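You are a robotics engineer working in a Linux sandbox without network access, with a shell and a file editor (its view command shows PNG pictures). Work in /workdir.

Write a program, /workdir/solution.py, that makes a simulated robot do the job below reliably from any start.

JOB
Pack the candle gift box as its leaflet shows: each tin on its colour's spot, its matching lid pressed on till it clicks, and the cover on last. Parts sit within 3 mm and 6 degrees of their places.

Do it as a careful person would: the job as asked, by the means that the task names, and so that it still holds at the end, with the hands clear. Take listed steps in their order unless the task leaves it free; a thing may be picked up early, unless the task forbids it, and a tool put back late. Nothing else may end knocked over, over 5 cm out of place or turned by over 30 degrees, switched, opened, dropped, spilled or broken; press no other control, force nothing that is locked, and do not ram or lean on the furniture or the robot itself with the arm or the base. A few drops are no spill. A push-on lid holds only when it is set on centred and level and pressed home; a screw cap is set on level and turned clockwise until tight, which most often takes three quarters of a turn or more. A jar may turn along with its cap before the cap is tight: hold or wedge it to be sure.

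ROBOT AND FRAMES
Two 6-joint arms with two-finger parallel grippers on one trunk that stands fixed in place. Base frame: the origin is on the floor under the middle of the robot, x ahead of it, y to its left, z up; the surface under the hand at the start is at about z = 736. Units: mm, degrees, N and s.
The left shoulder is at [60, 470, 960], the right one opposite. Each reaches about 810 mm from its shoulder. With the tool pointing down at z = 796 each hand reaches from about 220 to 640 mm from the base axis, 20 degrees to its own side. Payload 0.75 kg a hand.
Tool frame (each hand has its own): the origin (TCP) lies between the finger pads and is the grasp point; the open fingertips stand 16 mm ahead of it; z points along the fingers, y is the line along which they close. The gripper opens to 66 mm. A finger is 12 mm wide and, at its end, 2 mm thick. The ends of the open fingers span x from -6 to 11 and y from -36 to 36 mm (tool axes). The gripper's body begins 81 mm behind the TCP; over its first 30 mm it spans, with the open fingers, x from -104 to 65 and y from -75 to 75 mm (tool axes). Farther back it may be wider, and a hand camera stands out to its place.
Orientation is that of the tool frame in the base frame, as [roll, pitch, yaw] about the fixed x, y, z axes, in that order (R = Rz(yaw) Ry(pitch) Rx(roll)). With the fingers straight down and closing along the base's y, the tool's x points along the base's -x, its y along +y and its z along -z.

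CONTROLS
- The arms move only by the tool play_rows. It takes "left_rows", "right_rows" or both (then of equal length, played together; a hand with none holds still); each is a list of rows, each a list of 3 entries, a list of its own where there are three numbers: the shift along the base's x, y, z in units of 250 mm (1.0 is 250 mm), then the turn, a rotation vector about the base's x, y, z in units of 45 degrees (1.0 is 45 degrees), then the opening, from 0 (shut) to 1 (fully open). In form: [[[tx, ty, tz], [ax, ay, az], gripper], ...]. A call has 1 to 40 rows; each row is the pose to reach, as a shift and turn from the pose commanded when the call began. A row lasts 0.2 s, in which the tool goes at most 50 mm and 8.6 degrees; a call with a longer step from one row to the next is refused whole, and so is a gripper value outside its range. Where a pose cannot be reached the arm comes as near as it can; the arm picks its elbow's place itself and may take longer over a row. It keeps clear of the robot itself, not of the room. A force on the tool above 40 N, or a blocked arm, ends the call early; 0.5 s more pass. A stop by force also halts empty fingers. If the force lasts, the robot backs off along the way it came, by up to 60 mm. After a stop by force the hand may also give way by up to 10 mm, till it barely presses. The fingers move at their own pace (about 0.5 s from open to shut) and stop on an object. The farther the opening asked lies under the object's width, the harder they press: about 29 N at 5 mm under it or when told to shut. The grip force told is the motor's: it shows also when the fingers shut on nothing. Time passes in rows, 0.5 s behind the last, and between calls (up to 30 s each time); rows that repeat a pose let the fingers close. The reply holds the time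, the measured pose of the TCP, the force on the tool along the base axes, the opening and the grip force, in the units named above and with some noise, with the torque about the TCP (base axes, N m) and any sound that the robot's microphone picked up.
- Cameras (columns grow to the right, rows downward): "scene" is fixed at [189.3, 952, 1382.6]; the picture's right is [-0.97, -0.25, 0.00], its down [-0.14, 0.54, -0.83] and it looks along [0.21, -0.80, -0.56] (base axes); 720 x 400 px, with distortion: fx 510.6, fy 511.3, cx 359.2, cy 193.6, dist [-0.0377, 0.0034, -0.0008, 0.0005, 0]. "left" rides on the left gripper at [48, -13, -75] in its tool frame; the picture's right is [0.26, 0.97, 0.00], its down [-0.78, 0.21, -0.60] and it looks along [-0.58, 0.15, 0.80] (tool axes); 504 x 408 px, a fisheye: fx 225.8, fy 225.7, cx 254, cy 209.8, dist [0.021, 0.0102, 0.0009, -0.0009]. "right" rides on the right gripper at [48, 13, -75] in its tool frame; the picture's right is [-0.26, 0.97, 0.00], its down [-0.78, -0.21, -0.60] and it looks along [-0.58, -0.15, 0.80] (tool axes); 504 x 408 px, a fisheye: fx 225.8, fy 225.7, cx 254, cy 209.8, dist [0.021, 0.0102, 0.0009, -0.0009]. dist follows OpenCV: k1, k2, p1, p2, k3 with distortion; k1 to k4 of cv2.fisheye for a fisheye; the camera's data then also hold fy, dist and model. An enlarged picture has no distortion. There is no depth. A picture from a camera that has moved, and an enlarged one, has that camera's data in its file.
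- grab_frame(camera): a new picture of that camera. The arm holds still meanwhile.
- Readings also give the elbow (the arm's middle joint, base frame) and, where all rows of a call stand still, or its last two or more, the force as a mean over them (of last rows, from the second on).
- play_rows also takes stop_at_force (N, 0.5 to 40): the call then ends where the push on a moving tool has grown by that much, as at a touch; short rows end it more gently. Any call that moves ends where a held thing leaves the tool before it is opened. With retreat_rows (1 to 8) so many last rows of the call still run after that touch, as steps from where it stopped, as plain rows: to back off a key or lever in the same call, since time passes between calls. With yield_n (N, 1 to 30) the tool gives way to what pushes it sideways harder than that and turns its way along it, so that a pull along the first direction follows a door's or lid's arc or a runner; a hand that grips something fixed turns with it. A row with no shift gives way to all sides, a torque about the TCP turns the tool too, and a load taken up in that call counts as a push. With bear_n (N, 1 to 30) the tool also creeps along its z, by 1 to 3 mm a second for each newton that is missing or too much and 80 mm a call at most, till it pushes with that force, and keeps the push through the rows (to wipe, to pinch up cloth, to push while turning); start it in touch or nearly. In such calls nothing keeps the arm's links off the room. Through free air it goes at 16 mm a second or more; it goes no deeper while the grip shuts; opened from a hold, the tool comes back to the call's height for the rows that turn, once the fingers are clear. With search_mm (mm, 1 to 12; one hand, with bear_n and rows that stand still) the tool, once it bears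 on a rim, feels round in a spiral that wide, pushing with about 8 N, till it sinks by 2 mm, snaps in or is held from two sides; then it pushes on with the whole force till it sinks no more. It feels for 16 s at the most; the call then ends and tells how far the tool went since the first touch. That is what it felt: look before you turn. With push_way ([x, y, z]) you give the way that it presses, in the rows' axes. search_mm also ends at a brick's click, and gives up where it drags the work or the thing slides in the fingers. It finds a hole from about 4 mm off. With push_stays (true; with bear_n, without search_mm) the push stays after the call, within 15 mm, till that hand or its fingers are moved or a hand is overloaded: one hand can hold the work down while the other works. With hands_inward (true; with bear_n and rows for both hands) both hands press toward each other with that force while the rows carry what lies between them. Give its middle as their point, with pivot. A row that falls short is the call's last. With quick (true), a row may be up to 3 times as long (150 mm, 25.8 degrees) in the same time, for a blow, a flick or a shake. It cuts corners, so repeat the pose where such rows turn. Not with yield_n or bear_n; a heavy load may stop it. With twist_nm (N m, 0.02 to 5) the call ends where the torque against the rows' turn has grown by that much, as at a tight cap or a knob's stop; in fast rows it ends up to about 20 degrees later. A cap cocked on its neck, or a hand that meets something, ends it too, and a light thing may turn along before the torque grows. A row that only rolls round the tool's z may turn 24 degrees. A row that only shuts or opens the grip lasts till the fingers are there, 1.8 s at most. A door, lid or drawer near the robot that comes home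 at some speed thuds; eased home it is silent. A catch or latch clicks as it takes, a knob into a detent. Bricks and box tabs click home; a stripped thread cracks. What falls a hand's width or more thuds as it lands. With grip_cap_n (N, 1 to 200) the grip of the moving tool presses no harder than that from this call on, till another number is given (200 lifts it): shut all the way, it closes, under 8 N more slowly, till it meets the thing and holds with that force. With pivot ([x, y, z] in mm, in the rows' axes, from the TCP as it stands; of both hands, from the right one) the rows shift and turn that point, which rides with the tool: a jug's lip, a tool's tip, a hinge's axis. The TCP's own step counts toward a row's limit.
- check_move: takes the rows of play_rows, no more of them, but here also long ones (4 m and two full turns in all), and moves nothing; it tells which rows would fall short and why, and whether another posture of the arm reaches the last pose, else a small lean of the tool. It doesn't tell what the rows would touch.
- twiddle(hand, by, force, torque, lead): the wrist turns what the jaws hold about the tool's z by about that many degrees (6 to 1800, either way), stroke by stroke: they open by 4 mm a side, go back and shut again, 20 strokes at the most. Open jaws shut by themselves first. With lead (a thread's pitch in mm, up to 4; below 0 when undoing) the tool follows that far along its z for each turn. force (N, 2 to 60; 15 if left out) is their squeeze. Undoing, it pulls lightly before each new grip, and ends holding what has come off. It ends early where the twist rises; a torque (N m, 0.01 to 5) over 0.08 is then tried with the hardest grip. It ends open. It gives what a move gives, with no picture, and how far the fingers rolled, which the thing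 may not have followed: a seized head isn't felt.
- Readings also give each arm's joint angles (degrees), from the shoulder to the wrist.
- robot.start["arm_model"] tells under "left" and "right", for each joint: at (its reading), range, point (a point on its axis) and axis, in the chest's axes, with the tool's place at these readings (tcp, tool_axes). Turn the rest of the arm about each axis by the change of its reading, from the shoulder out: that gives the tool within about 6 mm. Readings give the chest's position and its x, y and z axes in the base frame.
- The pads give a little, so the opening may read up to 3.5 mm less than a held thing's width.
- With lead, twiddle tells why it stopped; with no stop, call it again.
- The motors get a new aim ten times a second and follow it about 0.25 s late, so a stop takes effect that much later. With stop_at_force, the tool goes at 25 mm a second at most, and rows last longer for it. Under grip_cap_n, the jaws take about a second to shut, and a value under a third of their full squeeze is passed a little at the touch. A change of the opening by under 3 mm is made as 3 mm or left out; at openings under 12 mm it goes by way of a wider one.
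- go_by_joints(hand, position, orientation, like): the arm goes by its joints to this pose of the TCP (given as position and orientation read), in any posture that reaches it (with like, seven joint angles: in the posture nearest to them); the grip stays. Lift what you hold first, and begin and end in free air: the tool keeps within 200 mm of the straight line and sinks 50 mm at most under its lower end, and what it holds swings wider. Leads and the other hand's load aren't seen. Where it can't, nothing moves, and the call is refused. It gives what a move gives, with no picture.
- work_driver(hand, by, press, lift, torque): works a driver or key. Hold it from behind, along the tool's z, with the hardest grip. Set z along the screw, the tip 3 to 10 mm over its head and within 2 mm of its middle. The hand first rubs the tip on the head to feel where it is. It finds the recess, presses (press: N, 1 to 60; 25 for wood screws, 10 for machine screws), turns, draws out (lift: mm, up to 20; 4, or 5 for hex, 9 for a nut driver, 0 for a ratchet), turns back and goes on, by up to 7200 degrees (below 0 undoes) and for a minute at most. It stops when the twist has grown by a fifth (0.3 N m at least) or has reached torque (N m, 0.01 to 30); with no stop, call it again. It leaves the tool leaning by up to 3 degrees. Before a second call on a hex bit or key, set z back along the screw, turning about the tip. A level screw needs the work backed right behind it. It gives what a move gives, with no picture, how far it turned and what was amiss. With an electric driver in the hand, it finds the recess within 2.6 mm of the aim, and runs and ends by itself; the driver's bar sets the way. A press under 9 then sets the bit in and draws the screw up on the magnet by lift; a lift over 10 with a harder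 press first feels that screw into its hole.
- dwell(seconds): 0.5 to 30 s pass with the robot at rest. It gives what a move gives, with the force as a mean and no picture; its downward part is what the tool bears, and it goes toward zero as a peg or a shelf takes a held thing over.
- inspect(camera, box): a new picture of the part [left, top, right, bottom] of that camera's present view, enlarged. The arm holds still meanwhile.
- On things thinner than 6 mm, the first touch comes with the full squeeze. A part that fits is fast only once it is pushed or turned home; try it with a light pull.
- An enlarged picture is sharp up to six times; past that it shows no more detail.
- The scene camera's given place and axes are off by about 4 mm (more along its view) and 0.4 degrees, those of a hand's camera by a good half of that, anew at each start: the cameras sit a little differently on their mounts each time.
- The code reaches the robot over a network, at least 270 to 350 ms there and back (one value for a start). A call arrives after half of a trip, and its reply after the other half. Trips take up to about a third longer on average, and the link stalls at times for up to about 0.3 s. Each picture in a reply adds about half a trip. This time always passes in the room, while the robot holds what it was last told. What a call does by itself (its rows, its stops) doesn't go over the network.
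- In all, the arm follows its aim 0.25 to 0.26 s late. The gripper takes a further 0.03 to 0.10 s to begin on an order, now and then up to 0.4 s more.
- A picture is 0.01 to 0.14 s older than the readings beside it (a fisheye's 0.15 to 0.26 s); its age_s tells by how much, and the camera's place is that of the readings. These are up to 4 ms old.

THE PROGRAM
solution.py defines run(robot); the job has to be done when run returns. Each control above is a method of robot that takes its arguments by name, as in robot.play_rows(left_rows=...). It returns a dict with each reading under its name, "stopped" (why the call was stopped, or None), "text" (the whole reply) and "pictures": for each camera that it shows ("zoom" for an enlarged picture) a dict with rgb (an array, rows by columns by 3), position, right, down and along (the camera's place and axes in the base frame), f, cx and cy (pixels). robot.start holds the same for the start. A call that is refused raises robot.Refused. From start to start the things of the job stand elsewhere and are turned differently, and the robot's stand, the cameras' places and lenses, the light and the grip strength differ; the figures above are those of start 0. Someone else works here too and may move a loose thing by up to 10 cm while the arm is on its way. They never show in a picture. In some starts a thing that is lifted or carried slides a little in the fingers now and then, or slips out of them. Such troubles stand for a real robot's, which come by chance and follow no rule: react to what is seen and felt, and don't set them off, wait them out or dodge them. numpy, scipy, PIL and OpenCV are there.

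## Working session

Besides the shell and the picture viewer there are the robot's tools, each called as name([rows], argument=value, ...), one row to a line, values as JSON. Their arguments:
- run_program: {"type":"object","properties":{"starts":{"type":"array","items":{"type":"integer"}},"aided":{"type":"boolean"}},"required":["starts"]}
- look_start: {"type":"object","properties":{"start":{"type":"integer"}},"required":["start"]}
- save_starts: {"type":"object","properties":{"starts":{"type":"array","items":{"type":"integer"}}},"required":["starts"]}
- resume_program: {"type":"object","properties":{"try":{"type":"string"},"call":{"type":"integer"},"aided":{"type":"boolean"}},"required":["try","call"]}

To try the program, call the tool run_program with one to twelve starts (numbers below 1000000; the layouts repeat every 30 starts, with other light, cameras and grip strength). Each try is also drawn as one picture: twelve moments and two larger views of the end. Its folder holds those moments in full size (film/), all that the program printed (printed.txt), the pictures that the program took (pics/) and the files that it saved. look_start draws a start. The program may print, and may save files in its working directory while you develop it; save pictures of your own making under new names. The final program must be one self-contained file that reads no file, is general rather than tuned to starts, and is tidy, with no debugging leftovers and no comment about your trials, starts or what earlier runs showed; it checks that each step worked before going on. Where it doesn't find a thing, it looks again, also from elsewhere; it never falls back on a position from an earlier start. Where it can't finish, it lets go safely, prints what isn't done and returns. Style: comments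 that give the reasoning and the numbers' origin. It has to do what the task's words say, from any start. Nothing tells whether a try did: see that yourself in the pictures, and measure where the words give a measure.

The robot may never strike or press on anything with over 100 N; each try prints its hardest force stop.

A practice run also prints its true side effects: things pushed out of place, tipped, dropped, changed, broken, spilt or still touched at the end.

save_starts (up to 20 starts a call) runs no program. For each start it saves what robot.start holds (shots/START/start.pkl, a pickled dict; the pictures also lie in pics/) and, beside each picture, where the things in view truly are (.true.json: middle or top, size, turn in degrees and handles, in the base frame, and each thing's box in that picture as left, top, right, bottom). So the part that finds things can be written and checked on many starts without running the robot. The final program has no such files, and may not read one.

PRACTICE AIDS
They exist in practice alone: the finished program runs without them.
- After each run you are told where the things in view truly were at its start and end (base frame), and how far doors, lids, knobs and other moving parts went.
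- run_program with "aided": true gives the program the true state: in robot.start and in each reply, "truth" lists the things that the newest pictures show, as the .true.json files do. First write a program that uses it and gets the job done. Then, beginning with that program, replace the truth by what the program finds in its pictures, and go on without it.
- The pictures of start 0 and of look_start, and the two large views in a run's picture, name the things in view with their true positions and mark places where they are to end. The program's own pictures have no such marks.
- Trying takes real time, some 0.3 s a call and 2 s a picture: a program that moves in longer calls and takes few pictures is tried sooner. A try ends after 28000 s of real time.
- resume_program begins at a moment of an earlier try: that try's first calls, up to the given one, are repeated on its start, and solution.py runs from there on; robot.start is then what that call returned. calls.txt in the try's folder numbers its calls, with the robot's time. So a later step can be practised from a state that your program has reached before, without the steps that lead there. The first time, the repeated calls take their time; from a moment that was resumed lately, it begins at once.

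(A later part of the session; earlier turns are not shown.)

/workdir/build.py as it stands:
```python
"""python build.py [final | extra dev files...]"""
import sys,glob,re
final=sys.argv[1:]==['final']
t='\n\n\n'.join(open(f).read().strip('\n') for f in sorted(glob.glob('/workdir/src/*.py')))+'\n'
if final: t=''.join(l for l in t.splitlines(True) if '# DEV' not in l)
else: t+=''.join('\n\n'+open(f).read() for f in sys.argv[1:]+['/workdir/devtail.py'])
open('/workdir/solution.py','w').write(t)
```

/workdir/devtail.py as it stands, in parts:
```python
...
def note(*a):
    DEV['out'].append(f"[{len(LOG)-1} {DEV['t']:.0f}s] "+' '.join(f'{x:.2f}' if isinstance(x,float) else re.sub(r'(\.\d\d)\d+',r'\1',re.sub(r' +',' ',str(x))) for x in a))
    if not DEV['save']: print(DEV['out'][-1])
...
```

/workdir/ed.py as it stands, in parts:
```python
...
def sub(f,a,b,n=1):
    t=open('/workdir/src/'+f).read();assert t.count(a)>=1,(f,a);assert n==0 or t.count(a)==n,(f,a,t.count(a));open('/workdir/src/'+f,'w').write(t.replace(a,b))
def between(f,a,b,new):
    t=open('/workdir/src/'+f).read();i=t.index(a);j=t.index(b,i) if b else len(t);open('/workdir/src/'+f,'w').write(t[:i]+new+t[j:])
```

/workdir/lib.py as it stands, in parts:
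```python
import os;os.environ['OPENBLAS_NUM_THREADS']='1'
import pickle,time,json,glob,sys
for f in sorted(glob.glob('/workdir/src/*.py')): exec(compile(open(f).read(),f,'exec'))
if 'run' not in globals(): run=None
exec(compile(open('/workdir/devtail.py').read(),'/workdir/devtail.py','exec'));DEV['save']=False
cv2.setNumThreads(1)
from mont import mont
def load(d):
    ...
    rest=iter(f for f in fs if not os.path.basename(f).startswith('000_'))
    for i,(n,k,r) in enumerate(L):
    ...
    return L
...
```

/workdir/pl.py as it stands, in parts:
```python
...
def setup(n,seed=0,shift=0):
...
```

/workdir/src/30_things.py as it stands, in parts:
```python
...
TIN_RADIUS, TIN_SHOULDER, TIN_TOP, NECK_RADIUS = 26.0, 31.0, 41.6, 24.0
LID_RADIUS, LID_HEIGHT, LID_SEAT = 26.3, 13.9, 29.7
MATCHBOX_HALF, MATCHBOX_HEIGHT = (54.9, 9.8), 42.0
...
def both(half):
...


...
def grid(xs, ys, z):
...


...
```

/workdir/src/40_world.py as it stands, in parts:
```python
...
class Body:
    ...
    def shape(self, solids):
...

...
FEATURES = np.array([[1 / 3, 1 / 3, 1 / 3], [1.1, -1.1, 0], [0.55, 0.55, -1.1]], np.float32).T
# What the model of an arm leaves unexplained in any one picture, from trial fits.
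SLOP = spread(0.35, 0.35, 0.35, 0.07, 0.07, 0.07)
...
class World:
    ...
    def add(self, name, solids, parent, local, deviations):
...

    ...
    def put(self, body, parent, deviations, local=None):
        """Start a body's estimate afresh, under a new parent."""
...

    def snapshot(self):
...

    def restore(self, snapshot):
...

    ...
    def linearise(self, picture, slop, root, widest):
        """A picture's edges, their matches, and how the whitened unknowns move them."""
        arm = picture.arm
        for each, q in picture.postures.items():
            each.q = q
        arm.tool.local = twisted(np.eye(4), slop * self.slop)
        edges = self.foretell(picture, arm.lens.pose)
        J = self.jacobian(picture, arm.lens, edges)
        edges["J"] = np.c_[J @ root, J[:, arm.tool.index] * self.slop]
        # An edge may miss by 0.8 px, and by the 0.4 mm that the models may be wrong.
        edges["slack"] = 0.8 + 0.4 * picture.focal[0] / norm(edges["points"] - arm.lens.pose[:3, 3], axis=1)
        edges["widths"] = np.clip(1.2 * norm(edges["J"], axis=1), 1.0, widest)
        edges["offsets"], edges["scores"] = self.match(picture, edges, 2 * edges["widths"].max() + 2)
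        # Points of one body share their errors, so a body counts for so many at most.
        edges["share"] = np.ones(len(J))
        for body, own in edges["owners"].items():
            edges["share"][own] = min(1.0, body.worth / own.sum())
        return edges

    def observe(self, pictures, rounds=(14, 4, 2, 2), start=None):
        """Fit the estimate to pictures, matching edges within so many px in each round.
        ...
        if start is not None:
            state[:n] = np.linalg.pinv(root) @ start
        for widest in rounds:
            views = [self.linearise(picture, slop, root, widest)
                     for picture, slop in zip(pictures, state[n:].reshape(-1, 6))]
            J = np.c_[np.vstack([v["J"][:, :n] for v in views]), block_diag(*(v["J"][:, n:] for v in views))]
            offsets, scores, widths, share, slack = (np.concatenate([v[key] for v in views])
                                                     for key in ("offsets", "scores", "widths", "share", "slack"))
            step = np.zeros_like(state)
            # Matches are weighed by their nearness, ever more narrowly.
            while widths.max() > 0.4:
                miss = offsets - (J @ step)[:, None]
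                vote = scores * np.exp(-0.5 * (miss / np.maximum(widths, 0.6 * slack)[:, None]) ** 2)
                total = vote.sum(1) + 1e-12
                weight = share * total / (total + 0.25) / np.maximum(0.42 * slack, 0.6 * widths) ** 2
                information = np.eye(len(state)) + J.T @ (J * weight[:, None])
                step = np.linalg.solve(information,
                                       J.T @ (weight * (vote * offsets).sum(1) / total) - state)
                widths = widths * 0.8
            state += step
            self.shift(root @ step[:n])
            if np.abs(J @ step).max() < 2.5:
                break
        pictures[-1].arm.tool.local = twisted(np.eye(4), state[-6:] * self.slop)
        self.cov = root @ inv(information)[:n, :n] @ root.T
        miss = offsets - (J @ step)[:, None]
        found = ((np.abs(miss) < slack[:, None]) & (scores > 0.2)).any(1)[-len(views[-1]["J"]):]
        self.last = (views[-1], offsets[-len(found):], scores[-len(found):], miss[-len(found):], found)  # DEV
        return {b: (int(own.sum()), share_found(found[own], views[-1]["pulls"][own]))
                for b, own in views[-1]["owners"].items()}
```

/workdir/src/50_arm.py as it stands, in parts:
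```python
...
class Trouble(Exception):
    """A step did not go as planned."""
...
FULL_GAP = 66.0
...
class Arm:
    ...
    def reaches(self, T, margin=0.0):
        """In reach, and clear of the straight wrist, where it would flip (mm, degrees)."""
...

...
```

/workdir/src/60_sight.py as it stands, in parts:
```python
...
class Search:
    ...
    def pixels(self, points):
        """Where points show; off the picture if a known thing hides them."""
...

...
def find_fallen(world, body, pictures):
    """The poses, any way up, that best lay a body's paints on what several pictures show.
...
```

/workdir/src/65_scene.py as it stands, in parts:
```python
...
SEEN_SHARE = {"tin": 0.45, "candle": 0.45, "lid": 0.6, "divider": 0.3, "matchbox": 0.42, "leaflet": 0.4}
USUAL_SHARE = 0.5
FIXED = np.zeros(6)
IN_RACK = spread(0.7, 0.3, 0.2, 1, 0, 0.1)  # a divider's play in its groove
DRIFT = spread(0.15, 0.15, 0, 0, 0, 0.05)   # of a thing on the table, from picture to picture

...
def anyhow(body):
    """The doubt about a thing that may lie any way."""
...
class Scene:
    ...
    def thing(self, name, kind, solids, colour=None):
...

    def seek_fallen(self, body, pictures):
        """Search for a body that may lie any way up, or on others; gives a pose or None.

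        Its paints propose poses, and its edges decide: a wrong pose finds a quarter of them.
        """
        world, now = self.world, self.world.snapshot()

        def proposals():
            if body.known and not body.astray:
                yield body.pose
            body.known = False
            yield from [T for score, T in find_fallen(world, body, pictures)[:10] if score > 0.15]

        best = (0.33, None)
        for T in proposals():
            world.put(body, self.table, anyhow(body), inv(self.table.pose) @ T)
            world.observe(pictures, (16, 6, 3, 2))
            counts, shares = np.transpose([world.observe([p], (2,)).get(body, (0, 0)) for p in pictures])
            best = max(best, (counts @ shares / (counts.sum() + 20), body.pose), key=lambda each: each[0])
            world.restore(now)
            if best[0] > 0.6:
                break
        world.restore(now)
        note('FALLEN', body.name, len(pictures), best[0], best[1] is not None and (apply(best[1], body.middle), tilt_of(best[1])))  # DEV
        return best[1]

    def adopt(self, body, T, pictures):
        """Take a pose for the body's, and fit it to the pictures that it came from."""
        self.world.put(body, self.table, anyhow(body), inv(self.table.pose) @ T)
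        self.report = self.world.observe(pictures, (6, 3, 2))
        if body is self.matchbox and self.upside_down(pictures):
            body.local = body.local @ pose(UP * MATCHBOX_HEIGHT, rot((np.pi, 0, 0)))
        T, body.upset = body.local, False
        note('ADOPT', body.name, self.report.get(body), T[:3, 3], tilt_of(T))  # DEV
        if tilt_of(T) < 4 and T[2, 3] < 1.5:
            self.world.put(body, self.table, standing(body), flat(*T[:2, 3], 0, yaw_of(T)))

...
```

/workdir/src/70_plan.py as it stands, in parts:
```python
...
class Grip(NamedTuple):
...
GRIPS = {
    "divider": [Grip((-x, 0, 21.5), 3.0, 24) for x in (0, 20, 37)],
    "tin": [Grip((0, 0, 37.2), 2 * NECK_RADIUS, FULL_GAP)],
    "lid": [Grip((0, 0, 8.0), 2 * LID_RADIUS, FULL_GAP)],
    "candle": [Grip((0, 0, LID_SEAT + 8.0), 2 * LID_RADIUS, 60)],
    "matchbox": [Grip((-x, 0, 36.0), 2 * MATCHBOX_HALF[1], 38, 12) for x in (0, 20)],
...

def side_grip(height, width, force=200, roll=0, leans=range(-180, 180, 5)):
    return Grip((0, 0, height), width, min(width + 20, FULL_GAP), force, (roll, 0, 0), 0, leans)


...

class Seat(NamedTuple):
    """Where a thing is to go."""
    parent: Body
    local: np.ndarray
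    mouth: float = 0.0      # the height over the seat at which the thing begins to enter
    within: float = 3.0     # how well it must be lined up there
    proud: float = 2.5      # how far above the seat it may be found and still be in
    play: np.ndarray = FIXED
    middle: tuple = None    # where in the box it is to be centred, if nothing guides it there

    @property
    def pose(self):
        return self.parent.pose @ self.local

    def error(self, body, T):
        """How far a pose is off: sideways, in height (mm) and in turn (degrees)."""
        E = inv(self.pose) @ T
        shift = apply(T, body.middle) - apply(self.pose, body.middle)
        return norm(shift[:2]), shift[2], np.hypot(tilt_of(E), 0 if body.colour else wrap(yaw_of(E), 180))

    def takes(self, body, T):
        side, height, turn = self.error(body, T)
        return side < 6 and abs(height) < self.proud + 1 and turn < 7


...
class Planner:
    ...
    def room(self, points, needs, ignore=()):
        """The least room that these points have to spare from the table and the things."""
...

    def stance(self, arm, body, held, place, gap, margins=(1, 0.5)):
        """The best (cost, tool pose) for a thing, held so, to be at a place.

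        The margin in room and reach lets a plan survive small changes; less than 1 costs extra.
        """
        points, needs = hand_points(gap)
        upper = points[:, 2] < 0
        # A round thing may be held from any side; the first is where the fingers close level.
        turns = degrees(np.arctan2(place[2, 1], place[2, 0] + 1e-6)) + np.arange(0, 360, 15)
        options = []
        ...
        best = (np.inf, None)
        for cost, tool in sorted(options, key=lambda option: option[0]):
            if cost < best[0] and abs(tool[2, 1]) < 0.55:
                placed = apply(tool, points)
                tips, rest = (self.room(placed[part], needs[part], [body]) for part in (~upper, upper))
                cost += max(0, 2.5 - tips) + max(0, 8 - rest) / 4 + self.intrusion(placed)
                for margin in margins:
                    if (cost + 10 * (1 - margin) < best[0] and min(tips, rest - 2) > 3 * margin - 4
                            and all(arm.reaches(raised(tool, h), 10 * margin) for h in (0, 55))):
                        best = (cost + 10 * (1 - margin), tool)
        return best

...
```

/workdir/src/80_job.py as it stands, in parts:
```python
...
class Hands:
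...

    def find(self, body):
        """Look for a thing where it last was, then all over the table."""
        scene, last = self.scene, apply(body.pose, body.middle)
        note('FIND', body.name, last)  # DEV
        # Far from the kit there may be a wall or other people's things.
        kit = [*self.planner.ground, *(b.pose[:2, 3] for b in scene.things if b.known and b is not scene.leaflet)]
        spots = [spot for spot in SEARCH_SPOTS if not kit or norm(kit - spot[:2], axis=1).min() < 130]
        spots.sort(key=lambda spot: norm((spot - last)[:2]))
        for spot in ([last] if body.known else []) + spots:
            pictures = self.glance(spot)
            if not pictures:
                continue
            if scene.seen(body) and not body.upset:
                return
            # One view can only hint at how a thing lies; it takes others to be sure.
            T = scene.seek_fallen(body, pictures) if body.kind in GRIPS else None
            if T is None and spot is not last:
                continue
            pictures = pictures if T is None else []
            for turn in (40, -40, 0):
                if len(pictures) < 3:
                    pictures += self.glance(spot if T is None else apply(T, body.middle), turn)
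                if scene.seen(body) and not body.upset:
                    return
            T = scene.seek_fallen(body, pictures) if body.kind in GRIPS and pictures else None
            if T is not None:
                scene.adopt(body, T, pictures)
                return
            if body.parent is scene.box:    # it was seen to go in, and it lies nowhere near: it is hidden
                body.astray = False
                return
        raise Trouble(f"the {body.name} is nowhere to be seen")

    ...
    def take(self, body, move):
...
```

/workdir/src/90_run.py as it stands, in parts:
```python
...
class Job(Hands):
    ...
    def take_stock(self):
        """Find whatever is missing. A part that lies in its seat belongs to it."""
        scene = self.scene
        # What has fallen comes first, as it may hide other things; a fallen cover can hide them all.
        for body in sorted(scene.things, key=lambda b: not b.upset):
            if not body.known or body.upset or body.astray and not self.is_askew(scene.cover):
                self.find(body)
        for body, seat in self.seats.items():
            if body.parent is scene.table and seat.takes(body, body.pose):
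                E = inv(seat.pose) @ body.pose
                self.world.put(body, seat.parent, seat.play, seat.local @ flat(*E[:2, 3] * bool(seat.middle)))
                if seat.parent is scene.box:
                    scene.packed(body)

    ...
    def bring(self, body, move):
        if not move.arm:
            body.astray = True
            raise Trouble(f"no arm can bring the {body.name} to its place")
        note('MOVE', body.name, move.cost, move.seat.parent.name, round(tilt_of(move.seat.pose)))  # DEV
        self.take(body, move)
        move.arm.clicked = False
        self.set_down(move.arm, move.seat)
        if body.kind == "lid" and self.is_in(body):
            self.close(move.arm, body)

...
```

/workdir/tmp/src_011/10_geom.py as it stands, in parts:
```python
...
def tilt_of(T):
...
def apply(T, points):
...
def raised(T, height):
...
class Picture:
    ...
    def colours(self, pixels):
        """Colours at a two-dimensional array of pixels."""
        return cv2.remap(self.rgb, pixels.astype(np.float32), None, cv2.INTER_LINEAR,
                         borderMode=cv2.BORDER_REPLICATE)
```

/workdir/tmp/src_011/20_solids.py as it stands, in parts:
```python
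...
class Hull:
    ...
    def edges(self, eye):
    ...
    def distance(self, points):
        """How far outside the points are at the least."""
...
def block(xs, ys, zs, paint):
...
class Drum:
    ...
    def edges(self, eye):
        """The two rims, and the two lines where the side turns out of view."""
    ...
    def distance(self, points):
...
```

```bash
cd /workdir && grep -h "FALLEN" runs/01[89]*/notes.txt runs/020*/notes.txt | sed 's/^[^]]*] //' | awk '{print}' | grep -v "False" | cut -c1-90 | sed 's/FALLEN //; s/(array//; s/[][()]//g' | head -70 | paste - - ; cat pl.py | head -40
```

```text
yellow tin 1 0.38  601.06, -142.03, 767.29, 2.33	yellow tin 1 0.49 496.61, -48.42, 762.36, 90.74
yellow tin 3 0.86 496.91, -49.84, 760.24, 91.98	blue lid 1 0.68 375.41, 34.55, 740.33, 2.57
blue lid 3 0.85 375.26, 34.58, 740.37, 2.48	matchbox 3 0.91 419.36, 109.39, 744.24, 90.78
cover 1 0.85 525.33, 220.07, 792.31, 12.63	cover 3 0.88 525.11, 219.74, 792.27, 12.60
orange tin 1 0.55  471.8 , -110.32, 771.05, 152.20	orange tin 3 0.58  471.85, -110.66, 769.31, 150.67
blue tin 1 0.49 529.49, -40.92, 760.47, 1.51	blue tin 3 0.66 529.7 , -40.83, 760.63, 0.94
purple tin 1 0.66  553.5 , -192.93, 761.01, 0.54	purple tin 3 0.75  553.74, -192.87, 760.97, 0.65
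matchbox 3 0.76 490.43, 105.43, 808.8 , 0.24	matchbox 1 0.41  325.55, -130.4 , 753.18, 88.95
matchbox 3 0.35 417.48, 31.3 , 767.67, 16.24	matchbox 3 0.68 479.13, 130.04, 804.14, 89.42
orange tin 1 0.64 479.82, 99.2 , 767.56, 0.96	orange tin 3 0.77 480.31, 99.16, 766.83, 1.81
cover 3 0.87 532.4 , 217.41, 792.73, 12.52	green tin 1 0.66 419.69, -41.8 , 764.38, 0.89
green tin 3 0.70 419.39, -41.77, 763.69, 0.75	matchbox 3 0.80 472.04, 129.65, 801.18, 89.78
pink tin 1 0.64 408.73, 144.32, 770.45, 90.83	pink tin 3 0.73 409.62, 142.54, 769.95, 90.95
matchbox 1 0.57 502.79, 42.36, 769.66, 13.55	matchbox 3 0.85 469.66, 87.95, 797.24, 0.26
cover 1 0.80 496.87, 211.54, 804.06, 15.16	cover 3 0.94 496.65, 210.69, 803.94, 15.13
yellow tin 1 0.62 500.5 , -58.27, 752.85, 1.26	yellow tin 3 0.75 500.56, -57.68, 752.97, 1.48
matchbox 1 0.70 428.79, 98.81, 754.15, 0.56	matchbox 3 0.90 428.57, 99.14, 754.51, 0.26
cover 1 0.83 571.69, 274.76, 791.85, 13.51	cover 3 0.79 571.47, 275.04, 792.11, 13.52
blue tin 3 0.69 514.1 , 47.35, 796.68, 34.47	matchbox 1 0.38 553.26, 17.32, 762.27, 61.35
matchbox 3 0.71 496.82, 60.22, 796.2 , 65.46	cover 1 0.83 545.04, 178.15, 802.88, 12.92
cover 3 0.87 545.18, 177.83, 802.88, 12.95	green tin 1 0.40 577.31, -92.52, 748.09, 179.42
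green tin 3 0.70 542.27, -97.14, 753.38, 0.82	yellow tin 1 0.34 565.84, 134.89, 754.62, 105.55
yellow tin 1 0.54 559.29, 135.04, 753.75, 0.83	yellow tin 1 0.41 551.06, 151.49, 797.49, 157.03
yellow tin 1 0.39 567.9 , 134.65, 754.49, 103.71	yellow tin 1 0.57 559.98, 135.78, 754.36, 1.01
yellow tin 1 0.34 569.76, 132.02, 751.77, 103.97	yellow tin 1 0.57 559.83, 136.11, 755.04, 0.91
yellow tin 1 0.35 552.12, 151.45, 787.57, 57.87	yellow tin 1 0.35 566.85, 135.31, 755.35, 105.39
yellow tin 1 0.49 560.09, 135.52, 754.92, 0.80	yellow tin 1 0.40 570.56, 132.3 , 752.18, 102.96
yellow tin 1 0.36 559.38, 139.82, 782.96, 170.11	yellow tin 1 0.56 560.32, 135.82, 755.09, 0.93
yellow tin 1 0.38 569.34, 132.9 , 753.71, 102.74	yellow tin 1 0.57 560.43, 136.52, 755.49, 1.08
orange tin 1 0.70 477.86, -63.9 , 766.77, 91.50	orange tin 3 0.76 479.27, -63.1 , 766.13, 91.18
orange tin 1 0.69 520.81, -7.89, 768.23, 90.73	orange tin 3 0.77 521.97, -7.04, 766.88, 90.95
matchbox 3 0.89 392.38, 60.03, 751.07, 89.69	matchbox 1 0.85 389.45, -1.25, 751.35, 90.10
matchbox 3 0.94 389.46, -0.92, 751.25, 89.72	matchbox 1 0.78 382.27, 218.34, 795.23, 90.21
matchbox 3 0.88 381.65, 218.69, 795.38, 89.85	orange tin 1 0.65  627.97, -183.33, 765.06, 1.86
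orange tin 3 0.76  629.16, -182.87, 763.72, 0.98	green tin 1 0.60 451.79, 24.64, 763.28, 0.66
"""offline planner test on the true layouts, with random arm errors"""
from lib import *
import multiprocessing as mp
class Still:
    class Refused(Exception): pass
    def __init__(s,st): s.start=st
def setup(n,seed=0,shift=0):
    J=Job(Still(pickle.load(open(f'/workdir/shots/{n}/start.pkl','rb'))));S=J.scene;W=J.world;rg=np.random.default_rng([n,seed])
    tr={}
    for f in glob.glob(f'/workdir/shots/{n}/pics/*.true.json'):
        x=json.load(open(f));x=x['things'] if isinstance(x,dict) else x
        for t in x: tr[tname(t['name']).replace('divider rack','rack')]=t
    f=f'/workdir/tmp/lay{n}.pkl'
    if not os.path.exists(f):
        for h,a in J.arms.items(): S.digest(S.take(a,J.robot.start['pictures'][h]))
        kn=[b for b in S.lids.values() if b.known and b.name in tr];e=np.mean([tr[b.name]['centre'][:2]-b.pose[:2,3] for b in kn],0)
        pickle.dump({b.name:dict(centre=b.pose[:2,3]+e) for b in S.lids.values() if b.known},open(f,'wb'));return setup(n,seed,shift)
    tr={**pickle.load(open(f,'rb')),**tr};l=tr['long divider'];tr['rack']=dict(centre=apply(flat(*l['centre'],l['yaw']),(0,-36,0)),yaw=l['yaw'])
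    tr.setdefault('blue lid',dict(centre=np.array(tr['pink lid']['centre'][:2])+(5,85)))
    v,u=np.linalg.eigh(W.cov);W.shift(u@(np.sqrt(np.maximum(v,0))*rg.normal(size=len(v))))
    S.table.local=flat(0,0,tr['box']['foot_top_z'][0]+rg.normal()*3);d=rg.normal(size=2)*shift
    for b in S.things:
        if b.name in tr and b.kind!='divider':
            t=tr[b.name];W.put(b,S.table,standing(b),flat(*(t['centre'][:2]+d),0,0 if b.colour else t['yaw']))
    W.put(S.leaflet,S.table,FIXED,S.box.local@flat(0,100,0,0))
    J.missing=[b.name for b in S.things if not b.known];J.planner.map_table();J.rg=rg
    for a in J.arms.values(): a.q=a.angles_for(J.view(*PARK[a.hand]))
    return J
def dry(J,out):
    def take(body,move):
        J.last=(body,move.held);T=J.planner.stance(move.arm,body,move.held,body.pose,move.grip.gap)[1];i=J.planner.intrusion(apply(T,hand_points(move.grip.gap)[0]))
        if i or move.cost>14: print('   ',body.name,'intr',round(i),'cost',round(move.cost),'head',round(heading(T)))
    def set_down(arm,seat,carry=True):
        b,h=J.last;J.world.put(b,seat.parent,seat.play,seat.local);out.append(f"{b.name[:2]+b.kind[0]}:{arm.hand[0]}{180-tilt_of(h):.0f}")
    def press(arm,lid): arm.clicked=True
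    def slide(b,m): J.world.put(b,J.scene.table,FIXED,m.seat.local);out.append(f'Bod:{m.arm.hand[0]}{180-tilt_of(m.held):.0f}')
    J.slide=slide;J.take,J.set_down,J.press=take,set_down,press;J.scene.look=lambda a:None;J.contents_in_order=lambda:True
def one(a):
    DEV['save']=True;J=setup(*a);out=[];dry(J,out);bad=[];t0=time.process_time()
    while J.to_do() and len(out)<40:
```

```bash
cd /workdir && cat > tmp/e1.py <<'EOF'
import sys;sys.path.insert(0,'/workdir')
from ed import *
# 1, 2: nothing else between the fingers; more grips
between('70_plan.py','def side_grip(','class Seat(','''def side_grip(point, width, force=200, roll=0, leans=range(-180, 180, 5)):
    return Grip(point, width, min(width + 20, FULL_GAP), force, (roll, 0, 0), 0, leans)


# A thing that has fallen over is taken from any side. A tin may also be taken by its
# ends, so far off its axis that the fingertips stay above the box's rim.
SIDE_GRIPS = {
    "tin": [side_grip((0, 0, z), 2 * radius) for z, radius in ((22, TIN_RADIUS), (37.2, NECK_RADIUS), (7, TIN_RADIUS))]
    + [side_grip((0, -12 * s, TIN_TOP / 2), TIN_TOP, 12, 90 * s, [0]) for s in both(1)],
    "lid": [side_grip((0, 0, LID_HEIGHT / 2), 2 * LID_RADIUS)],
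    "matchbox": [side_grip((0, 0, 21), 2 * MATCHBOX_HALF[1], 12)]
    + [side_grip((0, 0, 21), MATCHBOX_HEIGHT, 12, roll) for roll in both(90)],
}


''')
sub('70_plan.py','''    def stance(self, arm, body, held, place, gap, margins=(1, 0.5)):
''','''    def pinches_only(self, body, held, tool, gap):
        """Whether the fingertips have nothing between them but this thing."""
        points = np.vstack([grid((0, 9), np.arange(-gap / 2, gap / 2), z) for z in (15, 8)])
        beside = np.min([solid.distance(apply(inv(held), points)) for solid in body.solids], 0) > 0
        return self.room(apply(tool, points[beside]), 0, [body]) > -0.8

    def stance(self, arm, body, held, place, gap, margins=(1, 0.5)):
''')
sub('70_plan.py','''                            and all(arm.reaches(raised(tool, h), 10 * margin) for h in (0, 55))):''',
'''                            and self.pinches_only(body, held, tool, gap)
                            and all(arm.reaches(raised(tool, h), 10 * margin) for h in (0, 55))):''')
# 4: no edges at all
sub('10_geom.py','''        """Colours at a two-dimensional array of pixels."""
''','''        """Colours at a two-dimensional array of pixels."""
        if not pixels.size:
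            return np.zeros((*pixels.shape[:2], 3), np.float32)
''')
sub('40_world.py','2 * edges["widths"].max() + 2','2 * edges["widths"].max(initial=1) + 2')
sub('40_world.py','''            step = np.zeros_like(state)
''','''            step, information = np.zeros_like(state), np.eye(len(state))
''')
sub('40_world.py','while widths.max() > 0.4:','while (widths > 0.4).any():')
sub('40_world.py','if np.abs(J @ step).max() < 2.5:','if (np.abs(J @ step) < 2.5).all():')
sub('40_world.py','unexplained in any one picture, from trial fits.','unexplained in any one picture: the residuals of its fit.')
# 3, 5: hints, thresholds, overlap
between('65_scene.py','    def seek_fallen(','    def adopt(','''    def seek_fallen(self, body, pictures, hints, least):
        """Search for a body that may lie any way up, or on others; gives a pose or None.

        The hints and its paints propose poses, and the share of its edges that are found decides.
        """
        world, now = self.world, self.world.snapshot()

        def proposals():
            yield from hints
            body.known = False
            yield from [T for score, T in find_fallen(world, body, pictures)[:10] if score > 0.15]

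        best = (least, None)
        for T in proposals():
            world.put(body, self.table, anyhow(body), inv(self.table.pose) @ T)
            world.observe(pictures, (16, 6, 3, 2))
            counts, shares = np.transpose([world.observe([p], (2,)).get(body, (0, 0)) for p in pictures])
            share = counts @ shares / (counts.sum() + 20)
            if share > best[0] and (share > SURE or not self.overlaps(body)):
                best = (share, body.pose)
            world.restore(now)
            if best[0] > SURE:
                break
        world.restore(now)
        note('FALLEN', body.name, len(pictures), best[0], best[1] is not None and (apply(best[1], body.middle), tilt_of(best[1])))  # DEV
        return best[1]

    def overlaps(self, body):
        """Whether a body's edges run well inside some other thing."""
        points = apply(body.pose, np.vstack([solid.edges(np.full(3, 1e3))[0] for solid in body.solids]))
        return any(solid.distance(apply(inv(other.pose), points)).min() < -6
                   for other in self.things if other is not body and other.known and not other.astray
                   for solid in other.solids if solid.name not in ("shade", "blind"))

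''')
sub('65_scene.py','''USUAL_SHARE = 0.5
''','''USUAL_SHARE = 0.5
# The same for a fallen thing: wrong poses reach a share of 0.25 to 0.4, the right one 0.55 to 0.9.
POSSIBLE, LIKELY, SURE = 0.33, 0.47, 0.62
''')
sub('80_job.py','''    def find(self, body):
        """Look for a thing where it last was, then all over the table."""
        scene, last = self.scene, apply(body.pose, body.middle)
''','''    def find(self, body, seat):
        """Look for a thing where it last was, then all over the table.

        A thing with a seat is one that is handled: it may have fallen over, or into that seat.
        """
        scene, last = self.scene, apply(body.pose, body.middle)

        def fallen(hint, least):
            if seat is None or not pictures:
                return None
            hints = [hint, body.pose if body.known and not body.astray else None, seat.pose]
            return scene.seek_fallen(body, pictures, [T for T in hints if T is not None], least)

''')
sub('80_job.py','T = scene.seek_fallen(body, pictures) if body.kind in GRIPS else None','T = fallen(None, POSSIBLE)')
sub('80_job.py','T = scene.seek_fallen(body, pictures) if body.kind in GRIPS and pictures else None','T = fallen(T, LIKELY)')
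sub('90_run.py','self.find(body)','self.find(body, self.seats.get(body))')
sub('90_run.py','''            body.astray = True
            raise Trouble(f"no arm can''','''            body.astray, body.upset = True, body.parent is self.scene.table
            raise Trouble(f"no arm can''')
EOF
python tmp/e1.py && python build.py && cat lib.py && cat > tmp/t1.py <<'EOF'
import sys;sys.path.insert(0,'/workdir')
from pl import *
J=setup(3);S=J.scene;a=J.arms['left'];DEV['save']=False
p=S.take(a,J.robot.start['pictures']['left'])
b=J.world.add('x',[block((-900,900),(-900,900),(2,3),'teal')],a.lens,np.eye(4),np.zeros(6))
print(J.world.observe([p]))
EOF
python tmp/t1.py; time python pl.py '[(n,0,0) for n in range(20)]' | tail -30 | cut -c1-150
```

```text
import os;os.environ['OPENBLAS_NUM_THREADS']='1'
import pickle,time,json,glob,sys
for f in sorted(glob.glob('/workdir/src/*.py')): exec(compile(open(f).read(),f,'exec'))
if 'run' not in globals(): run=None
exec(compile(open('/workdir/devtail.py').read(),'/workdir/devtail.py','exec'));DEV['save']=False
cv2.setNumThreads(1)
from mont import mont
def load(d):
    d=glob.glob(f'/workdir/runs/{d}')[0];L=pickle.load(open(d+'/log.pkl','rb'));fs=sorted(glob.glob(d+'/pics/*.png'),key=lambda f:int(os.path.basename(f).split('_')[0]))
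    rest=iter(f for f in fs if not os.path.basename(f).startswith('000_'))
    for i,(n,k,r) in enumerate(L):
        if isinstance(r,dict):
            for c,p in r['pictures'].items(): p['rgb']=cv2.imread(f'{d}/pics/000_{c}.png' if i==0 else next(rest))[...,::-1].copy()
    return L
class Replay:
    class Refused(Exception): pass
    def __init__(s,L): s.L=L;s.start=L[0][2];s.i=0
    def __getattr__(s,n):
        def f(**k):
            s.i+=1;assert s.L[s.i][0]==n,(s.i,n);return s.L[s.i][2]
        return f
    first short divider intr 0 cost 15 head -85
    yellow tin intr 0 cost 21 head 30
    yellow tin intr 0 cost 15 head 30Traceback (most recent call last):
  File "/workdir/tmp/t1.py", line 6, in <module>
    print(J.world.observe([p]))
          ~~~~~~~~~~~~~~~^^^^^
  File "/workdir/src/40_world.py", line 274, in observe
    self.shift(root @ step[:n])
    ~~~~~~~~~~^^^^^^^^^^^^^^^^^
  File "/workdir/src/40_world.py", line 221, in shift
    self.shifted = self.shifted + change
                   ~~~~~~~~~~~~~^~~~~~~~
ValueError: operands could not be broadcast together with shapes (198,) (204,) 

real	2m17.998s
user	4m20.928s
sys	0m0.131s
```

```bash
cd /workdir && sed -i 's/^print(J.world.observe/J.world.shifted=0;print(J.world.observe/' tmp/t1.py && python tmp/t1.py; tail -12 pl.py;  python pl.py '[(n,0,0) for n in (3,17)]' v | cut -c1-250
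```

```text
{}
def one(a):
    DEV['save']=True;J=setup(*a);out=[];dry(J,out);bad=[];t0=time.process_time()
    while J.to_do() and len(out)<40:
        try: J.advance()
        except Trouble as e:
            b=J.current;bad.append(b.name);J.world.put(b,J.seats[b].parent,FIXED,J.seats[b].local)
            if b.kind=='lid': J.scene.closed(b.parent,b)
    return a,J.missing,bad,round(time.process_time()-t0),len(out),' '.join(o for o in out if int(o[5:])>34 or 'd:' in o and a[0]==17)
if __name__=='__main__':
    with mp.Pool(2) as P:
        for r in P.imap(one,eval(sys.argv[1])):
            if r[2] or len(sys.argv)>2: print(*r[:4 if len(sys.argv)<3 else 6],flush=True)
(3, 0, 0) [] [] 12 23 ort:r40
(17, 0, 0) [] [] 12 21 lod:l34 Bod:r27 fid:l20 fid:r34 sed:l20 yet:r45
    first short divider intr 0 cost 15 head -85
```

```bash
cd /workdir && time python pl2.py tin 90 20 | tail -1 | cut -c1-900
```

```text
['tin', '90', '20'] ok 18 steps [ 2  5 13] tmax 338 ['r65>90c14 r30>0c14', 'r90>90c1 r40>0c10', 'r90>90c0 r40>0c10', 'r40>0c10', 'l45>0c13', 'l90>90c9 l45>0c15', 'r90>90c3 r40>0c11', 'r90>90c10 l55>0c13'] fails [((13, 13), array([ 717., -127.]), 2, []), ((15, 15), array([584.,  59.]), 5, [])]
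real	6m28.721s
user	10m45.778s
sys	0m0.077s
```

```bash
cd /workdir && python build.py exp_fall.py
```

```text
(no output)
```

run_program(starts=[30,33,36,41,46], aided=true)

```text
start 30: the program ran to its end; ended at 1096 s after 489 calls; force stops 0; side effects: none; picture: runs/021_start30/film.png
truly, at the start (base frame, mm): teal gift box middle [539.0, 181.0, 750.0], turned -95.0 degrees; long divider middle [421.0, 411.0, 753.0], turned -88.0 degrees; short divider middle [385.0, 410.0, 753.0], turned -88.0 degrees; short divider middle [349.0, 408.0, 753.0], turned -88.0 degrees; purple candle tin middle [611.0, -94.0, 755.0], turned -132.0 degrees; pink candle tin middle [437.0, -169.0, 755.0], turned -105.0 degrees; yellow candle tin middle [617.0, -186.0, 755.0], turned -102.0 degrees; green candle tin middle [514.0, -87.0, 755.0], turned -93.0 degrees; blue candle tin middle [572.0, -10.0, 755.0], turned -75.0 degrees; orange candle tin middle [523.0, -174.0, 755.0], turned -47.0 degrees; long matchbox middle [369.0, 190.0, 755.0], turned -94.0 degrees; teal box cover middle [564.0, 423.0, 762.0], turned -92.0 degrees; purple tin lid middle [356.0, -8.0, 741.0], turned -87.0 degrees; pink tin lid middle [431.0, -72.0, 741.0], turned -94.0 degrees; yellow tin lid middle [359.0, -168.0, 741.0], turned -85.0 degrees; green tin lid middle [383.0, 85.0, 741.0], turned -95.0 degrees
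truly, at the end (base frame, mm): teal gift box middle [539.0, 181.0, 750.0], turned -95.0 degrees; long divider middle [540.0, 194.0, 751.0], turned -95.0 degrees; short divider middle [537.0, 164.0, 751.0], turned -5.0 degrees; short divider middle [543.0, 224.0, 751.0], turned -5.0 degrees; purple candle tin middle [611.0, -94.0, 755.0], turned -132.0 degrees; pink candle tin middle [437.0, -169.0, 755.0], turned -105.0 degrees; yellow candle tin middle [491.0, -94.0, 755.0], turned -48.0 degrees; green candle tin middle [516.0, 258.0, 758.0], turned -81.0 degrees; blue candle tin middle [510.0, 197.0, 758.0], turned -80.0 degrees; orange candle tin middle [505.0, 136.0, 758.0], turned -21.0 degrees; long matchbox middle [369.0, 190.0, 755.0], turned -94.0 degrees; teal box cover middle [564.0, 423.0, 762.0], turned -92.0 degrees; purple tin lid middle [356.0, -8.0, 741.0], turned -87.0 degrees; pink tin lid middle [424.0, -79.0, 741.0], turned -91.0 degrees; yellow tin lid middle [359.0, -168.0, 741.0], turned -85.0 degrees; green tin lid middle [383.0, 85.0, 741.0], turned -95.0 degrees
Setback: staged
Setback: the fingers did not close well on the yellow tin
Setback: the fingers did not close well on the yellow tin
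Setback: the fingers did not close well on the yellow tin
Setback: the fingers did not close well on the yellow tin
Not done: green tin, yellow tin, pink tin, purple tin, orange lid, blue lid, green lid, yellow lid, pink lid, purple lid, matchbox, cover
{'yellow tin': [(301, 92, 90), (328, 89, 90), (344, 90, 90), (362, 89, 90), (380, 89, 90), (396, 89, 90), (426, 88, 90), (460, 91, 90)]}
TRUE 15 [('pink tin', (384.7, 0)), ('yellow lid', (365.1, 0)), ('purple tin', (347.9, 0))] tilt 0
{'BLOCKED': 0, 'CENTRE': 0, 'FIND': 12, 'REFIT': 6, 'DRAW': 0}

start 33: the program ran to its end; ended at 1846 s after 881 calls; force stops 0; side effects: none; picture: runs/021_start33/film.png
truly, at the start (base frame, mm): teal gift box middle [522.0, 144.0, 759.0], turned -100.0 degrees; long divider middle [479.0, 384.0, 761.0], turned -96.0 degrees; short divider middle [443.0, 387.0, 761.0], turned -96.0 degrees; short divider middle [407.0, 391.0, 761.0], turned -96.0 degrees; purple candle tin middle [614.0, -130.0, 763.0], turned -136.0 degrees; pink candle tin middle [438.0, -197.0, 763.0], turned -119.0 degrees; yellow candle tin middle [683.0, -220.0, 763.0], turned -92.0 degrees; green candle tin middle [530.0, -122.0, 763.0], turned -85.0 degrees; blue candle tin middle [533.0, -41.0, 763.0], turned -69.0 degrees; orange candle tin middle [522.0, -205.0, 763.0], turned -51.0 degrees; long matchbox middle [382.0, 212.0, 763.0], turned -78.0 degrees; teal box cover middle [593.0, 391.0, 771.0], turned -95.0 degrees; purple tin lid middle [378.0, -15.0, 749.0], turned -86.0 degrees; pink tin lid middle [441.0, -120.0, 749.0], turned -98.0 degrees; yellow tin lid middle [343.0, -194.0, 749.0], turned -88.0 degrees; green tin lid middle [391.0, 67.0, 749.0], turned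 -103.0 degrees
truly, at the end (base frame, mm): teal gift box middle [523.0, 142.0, 759.0], turned -100.0 degrees; teal box cover middle [523.0, 142.0, 786.0], turned -100.0 degrees; mould tube middle [323.0, -336.0, 777.0], turned -96.0 degrees; red tip plug middle [315.0, -415.0, 753.0], turned -96.0 degrees; mould tube middle [400.0, -344.0, 777.0], turned -96.0 degrees; red tip plug middle [392.0, -423.0, 753.0], turned -96.0 degrees; brass wing nut middle [286.0, -551.0, 753.0], turned -84.0 degrees; mould tube middle [478.0, -352.0, 777.0], turned -96.0 degrees; divider rack middle [439.0, 388.0, 749.0], turned -95.0 degrees; red tip plug middle [470.0, -430.0, 753.0], turned -96.0 degrees; mould stand middle [369.0, -629.0, 799.0], turned -96.0 degrees; mould tube middle [555.0, -360.0, 777.0], turned -96.0 degrees; candle rack middle [396.0, 654.0, 752.0], turned -96.0 degrees; red tip plug middle [548.0, -438.0, 753.0], turned -96.0 degrees; pouring plate middle [493.0, -642.0, 759.0], turned -96.0 degrees; plate rest middle [493.0, -642.0, 748.0], turned -96.0 degrees
Setback: staged
Setback: staged
Setback: staged
The gift box is packed.
{'orange tin': [(147, 91, 90), (164, 0, 0), (182, 0, 0)], 'matchbox': [(732, 1, 0), (750, 0, 0)], 'cover': [(820, 6, 6), (846, 0, 0)]}
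TRUE 15 [('green lid', (2.2, 0)), ('green tin', (1.9, 0)), ('purple lid', (1.8, 0))] tilt 0
{'BLOCKED': 0, 'CENTRE': 0, 'FIND': 10, 'REFIT': 10, 'DRAW': 0}

start 36: the program ran to its end; ended at 1677 s after 863 calls; force stops 0; side effects: none; picture: runs/021_start36/film.png
truly, at the start (base frame, mm): teal gift box middle [501.0, 179.0, 761.0], turned -93.0 degrees; long divider middle [457.0, 413.0, 764.0], turned -85.0 degrees; short divider middle [421.0, 410.0, 764.0], turned -85.0 degrees; short divider middle [386.0, 407.0, 764.0], turned -85.0 degrees; purple candle tin middle [624.0, -78.0, 765.0], turned -131.0 degrees; pink candle tin middle [453.0, -150.0, 765.0], turned -111.0 degrees; yellow candle tin middle [719.0, -163.0, 765.0], turned -134.0 degrees; green candle tin middle [540.0, -76.0, 765.0], turned -80.0 degrees; blue candle tin middle [537.0, 4.0, 765.0], turned -69.0 degrees; orange candle tin middle [538.0, -160.0, 765.0], turned -46.0 degrees; long matchbox middle [384.0, 224.0, 766.0], turned -100.0 degrees; teal box cover middle [566.0, 438.0, 773.0], turned -91.0 degrees; purple tin lid middle [369.0, 13.0, 752.0], turned -70.0 degrees; pink tin lid middle [456.0, -69.0, 752.0], turned -98.0 degrees; yellow tin lid middle [350.0, -161.0, 752.0], turned -96.0 degrees; green tin lid middle [385.0, 94.0, 752.0], turned -90.0 degrees
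truly, at the end (base frame, mm): teal gift box middle [501.0, 178.0, 761.0], turned -93.0 degrees; teal box cover middle [501.0, 179.0, 788.0], turned -93.0 degrees; red tip plug middle [348.0, -385.0, 756.0], turned -91.0 degrees; mould tube middle [350.0, -306.0, 780.0], turned -91.0 degrees; brass wing nut middle [330.0, -522.0, 755.0], turned -79.0 degrees; red tip plug middle [426.0, -386.0, 756.0], turned -91.0 degrees; mould tube middle [428.0, -307.0, 780.0], turned -91.0 degrees; divider rack middle [420.0, 410.0, 751.0], turned -85.0 degrees; red tip plug middle [504.0, -388.0, 756.0], turned -91.0 degrees; mould stand middle [419.0, -594.0, 801.0], turned -91.0 degrees; mould tube middle [506.0, -309.0, 780.0], turned -91.0 degrees; red tip plug middle [582.0, -390.0, 756.0], turned -91.0 degrees; mould tube middle [584.0, -311.0, 780.0], turned -91.0 degrees; pouring plate middle [543.0, -597.0, 761.0], turned -91.0 degrees; plate rest middle [543.0, -597.0, 751.0], turned -91.0 degrees
Setback: staged
Setback: stopped in row 7 (left hand): the held thing left the tool
Setback: stopped in row 5 (left hand): the held thing left the tool
Setback: staged
The gift box is packed.
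{'green tin': [(239, 91, 90), (256, 0, 0)], 'matchbox': [(753, 0, 0)], 'cover': [(802, 15, 15), (826, 0, 0)]}
TRUE 15 [('blue tin', (1.5, 0)), ('cover', (1.4, 0)), ('orange tin', (1.3, 0))] tilt 0
{'BLOCKED': 0, 'CENTRE': 0, 'FIND': 10, 'REFIT': 5, 'DRAW': 0}

start 41: the program ran to its end; ended at 2387 s after 1120 calls; force stops 0; side effects: none; picture: runs/021_start41/film.png
truly, at the start (base frame, mm): teal gift box middle [552.0, 144.0, 750.0], turned -87.0 degrees; long divider middle [487.0, 384.0, 752.0], turned -96.0 degrees; short divider middle [451.0, 387.0, 752.0], turned -96.0 degrees; short divider middle [415.0, 391.0, 752.0], turned -96.0 degrees; purple candle tin middle [619.0, -134.0, 754.0], turned -142.0 degrees; pink candle tin middle [436.0, -198.0, 754.0], turned -118.0 degrees; yellow candle tin middle [724.0, -182.0, 754.0], turned -77.0 degrees; green candle tin middle [528.0, -123.0, 754.0], turned -84.0 degrees; blue candle tin middle [536.0, -39.0, 754.0], turned -67.0 degrees; orange candle tin middle [520.0, -206.0, 754.0], turned -50.0 degrees; long matchbox middle [391.0, 165.0, 754.0], turned -68.0 degrees; teal box cover middle [591.0, 388.0, 762.0], turned -95.0 degrees; purple tin lid middle [365.0, -29.0, 740.0], turned -103.0 degrees; pink tin lid middle [450.0, -114.0, 740.0], turned -102.0 degrees; yellow tin lid middle [334.0, -193.0, 740.0], turned -93.0 degrees; green tin lid middle [411.0, 51.0, 740.0], turned -79.0 degrees
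truly, at the end (base frame, mm): teal gift box middle [554.0, 144.0, 750.0], turned -87.0 degrees; teal box cover middle [552.0, 143.0, 777.0], turned -87.0 degrees; mould tube middle [322.0, -338.0, 768.0], turned -95.0 degrees; red tip plug middle [314.0, -417.0, 744.0], turned -95.0 degrees; mould tube middle [399.0, -345.0, 768.0], turned -95.0 degrees; red tip plug middle [392.0, -424.0, 744.0], turned -95.0 degrees; brass wing nut middle [286.0, -553.0, 744.0], turned -83.0 degrees; mould tube middle [477.0, -353.0, 768.0], turned -95.0 degrees; red tip plug middle [469.0, -431.0, 744.0], turned -95.0 degrees; divider rack middle [447.0, 388.0, 740.0], turned -95.0 degrees; mould stand middle [369.0, -631.0, 790.0], turned -95.0 degrees; candle rack middle [391.0, 653.0, 743.0], turned -95.0 degrees; mould tube middle [555.0, -360.0, 768.0], turned -95.0 degrees; red tip plug middle [547.0, -439.0, 744.0], turned -95.0 degrees; pouring plate middle [494.0, -643.0, 750.0], turned -95.0 degrees; plate rest middle [494.0, -643.0, 739.0], turned -95.0 degrees
Setback: staged
Setback: staged
Setback: the left arm has no clear way to [390. 251. 808.]
Setback: the left arm cannot reach [371. 120. 797.]
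Setback: staged
The gift box is packed.
{'yellow tin': [(424, 45, 44), (459, 89, 90), (477, 0, 0)], 'matchbox': [(847, 99, 99), (875, 91, 90), (904, 91, 90), (935, 90, 90), (952, 0, 0)], 'cover': [(1062, 12, 12), (1087, 0, 0)]}
TRUE 15 [('cover', (2.2, 0)), ('green tin', (1.6, 0)), ('green lid', (1.6, 0))] tilt 0
{'BLOCKED': 0, 'CENTRE': 2, 'FIND': 10, 'REFIT': 4, 'DRAW': 0}

start 46: the program ran to its end; ended at 1097 s after 367 calls; force stops 0; side effects: none; picture: runs/021_start46/film.png
truly, at the start (base frame, mm): teal gift box middle [460.0, 185.0, 759.0], turned -91.0 degrees; long divider middle [346.0, 403.0, 761.0], turned -88.0 degrees; short divider middle [310.0, 402.0, 761.0], turned -88.0 degrees; short divider middle [274.0, 401.0, 761.0], turned -88.0 degrees; purple candle tin middle [585.0, -71.0, 763.0], turned -128.0 degrees; pink candle tin middle [417.0, -171.0, 763.0], turned -110.0 degrees; yellow candle tin middle [690.0, -138.0, 763.0], turned -81.0 degrees; green candle tin middle [503.0, -70.0, 763.0], turned -81.0 degrees; blue candle tin middle [527.0, 17.0, 763.0], turned -72.0 degrees; orange candle tin middle [579.0, -157.0, 763.0], turned -52.0 degrees; long matchbox middle [324.0, 195.0, 763.0], turned -98.0 degrees; teal box cover middle [480.0, 434.0, 771.0], turned -86.0 degrees; purple tin lid middle [327.0, -1.0, 749.0], turned -83.0 degrees; pink tin lid middle [431.0, -77.0, 749.0], turned -93.0 degrees; yellow tin lid middle [331.0, -175.0, 749.0], turned -74.0 degrees; green tin lid middle [332.0, 81.0, 749.0], turned -74.0 degrees
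truly, at the end (base frame, mm): teal gift box middle [460.0, 185.0, 759.0], turned -90.0 degrees; long divider middle [461.0, 199.0, 759.0], turned -90.0 degrees; short divider middle [461.0, 168.0, 759.0], turned -1.0 degrees; short divider middle [461.0, 229.0, 759.0], turned -1.0 degrees; purple candle tin middle [585.0, -71.0, 763.0], turned -128.0 degrees; pink candle tin middle [417.0, -171.0, 763.0], turned -110.0 degrees; yellow candle tin middle [690.0, -138.0, 763.0], turned -81.0 degrees; green candle tin middle [503.0, -70.0, 763.0], turned -81.0 degrees; blue candle tin middle [372.0, -50.0, 763.0], turned -123.0 degrees; orange candle tin middle [430.0, 139.0, 766.0], turned -23.0 degrees; long matchbox middle [326.0, 195.0, 763.0], turned -99.0 degrees; teal box cover middle [480.0, 434.0, 771.0], turned -86.0 degrees; purple tin lid middle [327.0, -1.0, 749.0], turned -83.0 degrees; pink tin lid middle [431.0, -77.0, 749.0], turned -93.0 degrees; yellow tin lid middle [331.0, -175.0, 749.0], turned -74.0 degrees; green tin lid middle [332.0, 81.0, 749.0], turned -74.0 degrees
Setback: the orange tin is not where it was
Setback: staged
Setback: the fingers did not close well on the blue tin
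Setback: something is in the left hand's way
Setback: something is in the left hand's way
Setback: something is in the left hand's way
Setback: the blue tin is nowhere to be seen
Setback: the blue tin is not where it was
Setback: the blue tin is not where it was
Setback: the blue tin is not where it was
Setback: the blue tin is not where it was
Setback: the blue tin is not where it was
Setback: the blue tin is not where it was
Not done: blue tin, green tin, yellow tin, pink tin, purple tin, orange lid, blue lid, green lid, yellow lid, pink lid, purple lid, matchbox, cover
{'blue tin': [(187, 94, 94), (232, 90, 90), (249, 89, 90), (344, 179, 180), (348, 179, 180), (352, 179, 180), (356, 179, 180), (360, 179, 180), (364, 179, 180)]}
TRUE 17 [('pink tin', (376.7, 0)), ('yellow lid', (352.7, 0)), ('purple tin', (343.3, 0))] tilt 180
{'BLOCKED': 0, 'CENTRE': 0, 'FIND': 11, 'REFIT': 5, 'DRAW': 0}
```

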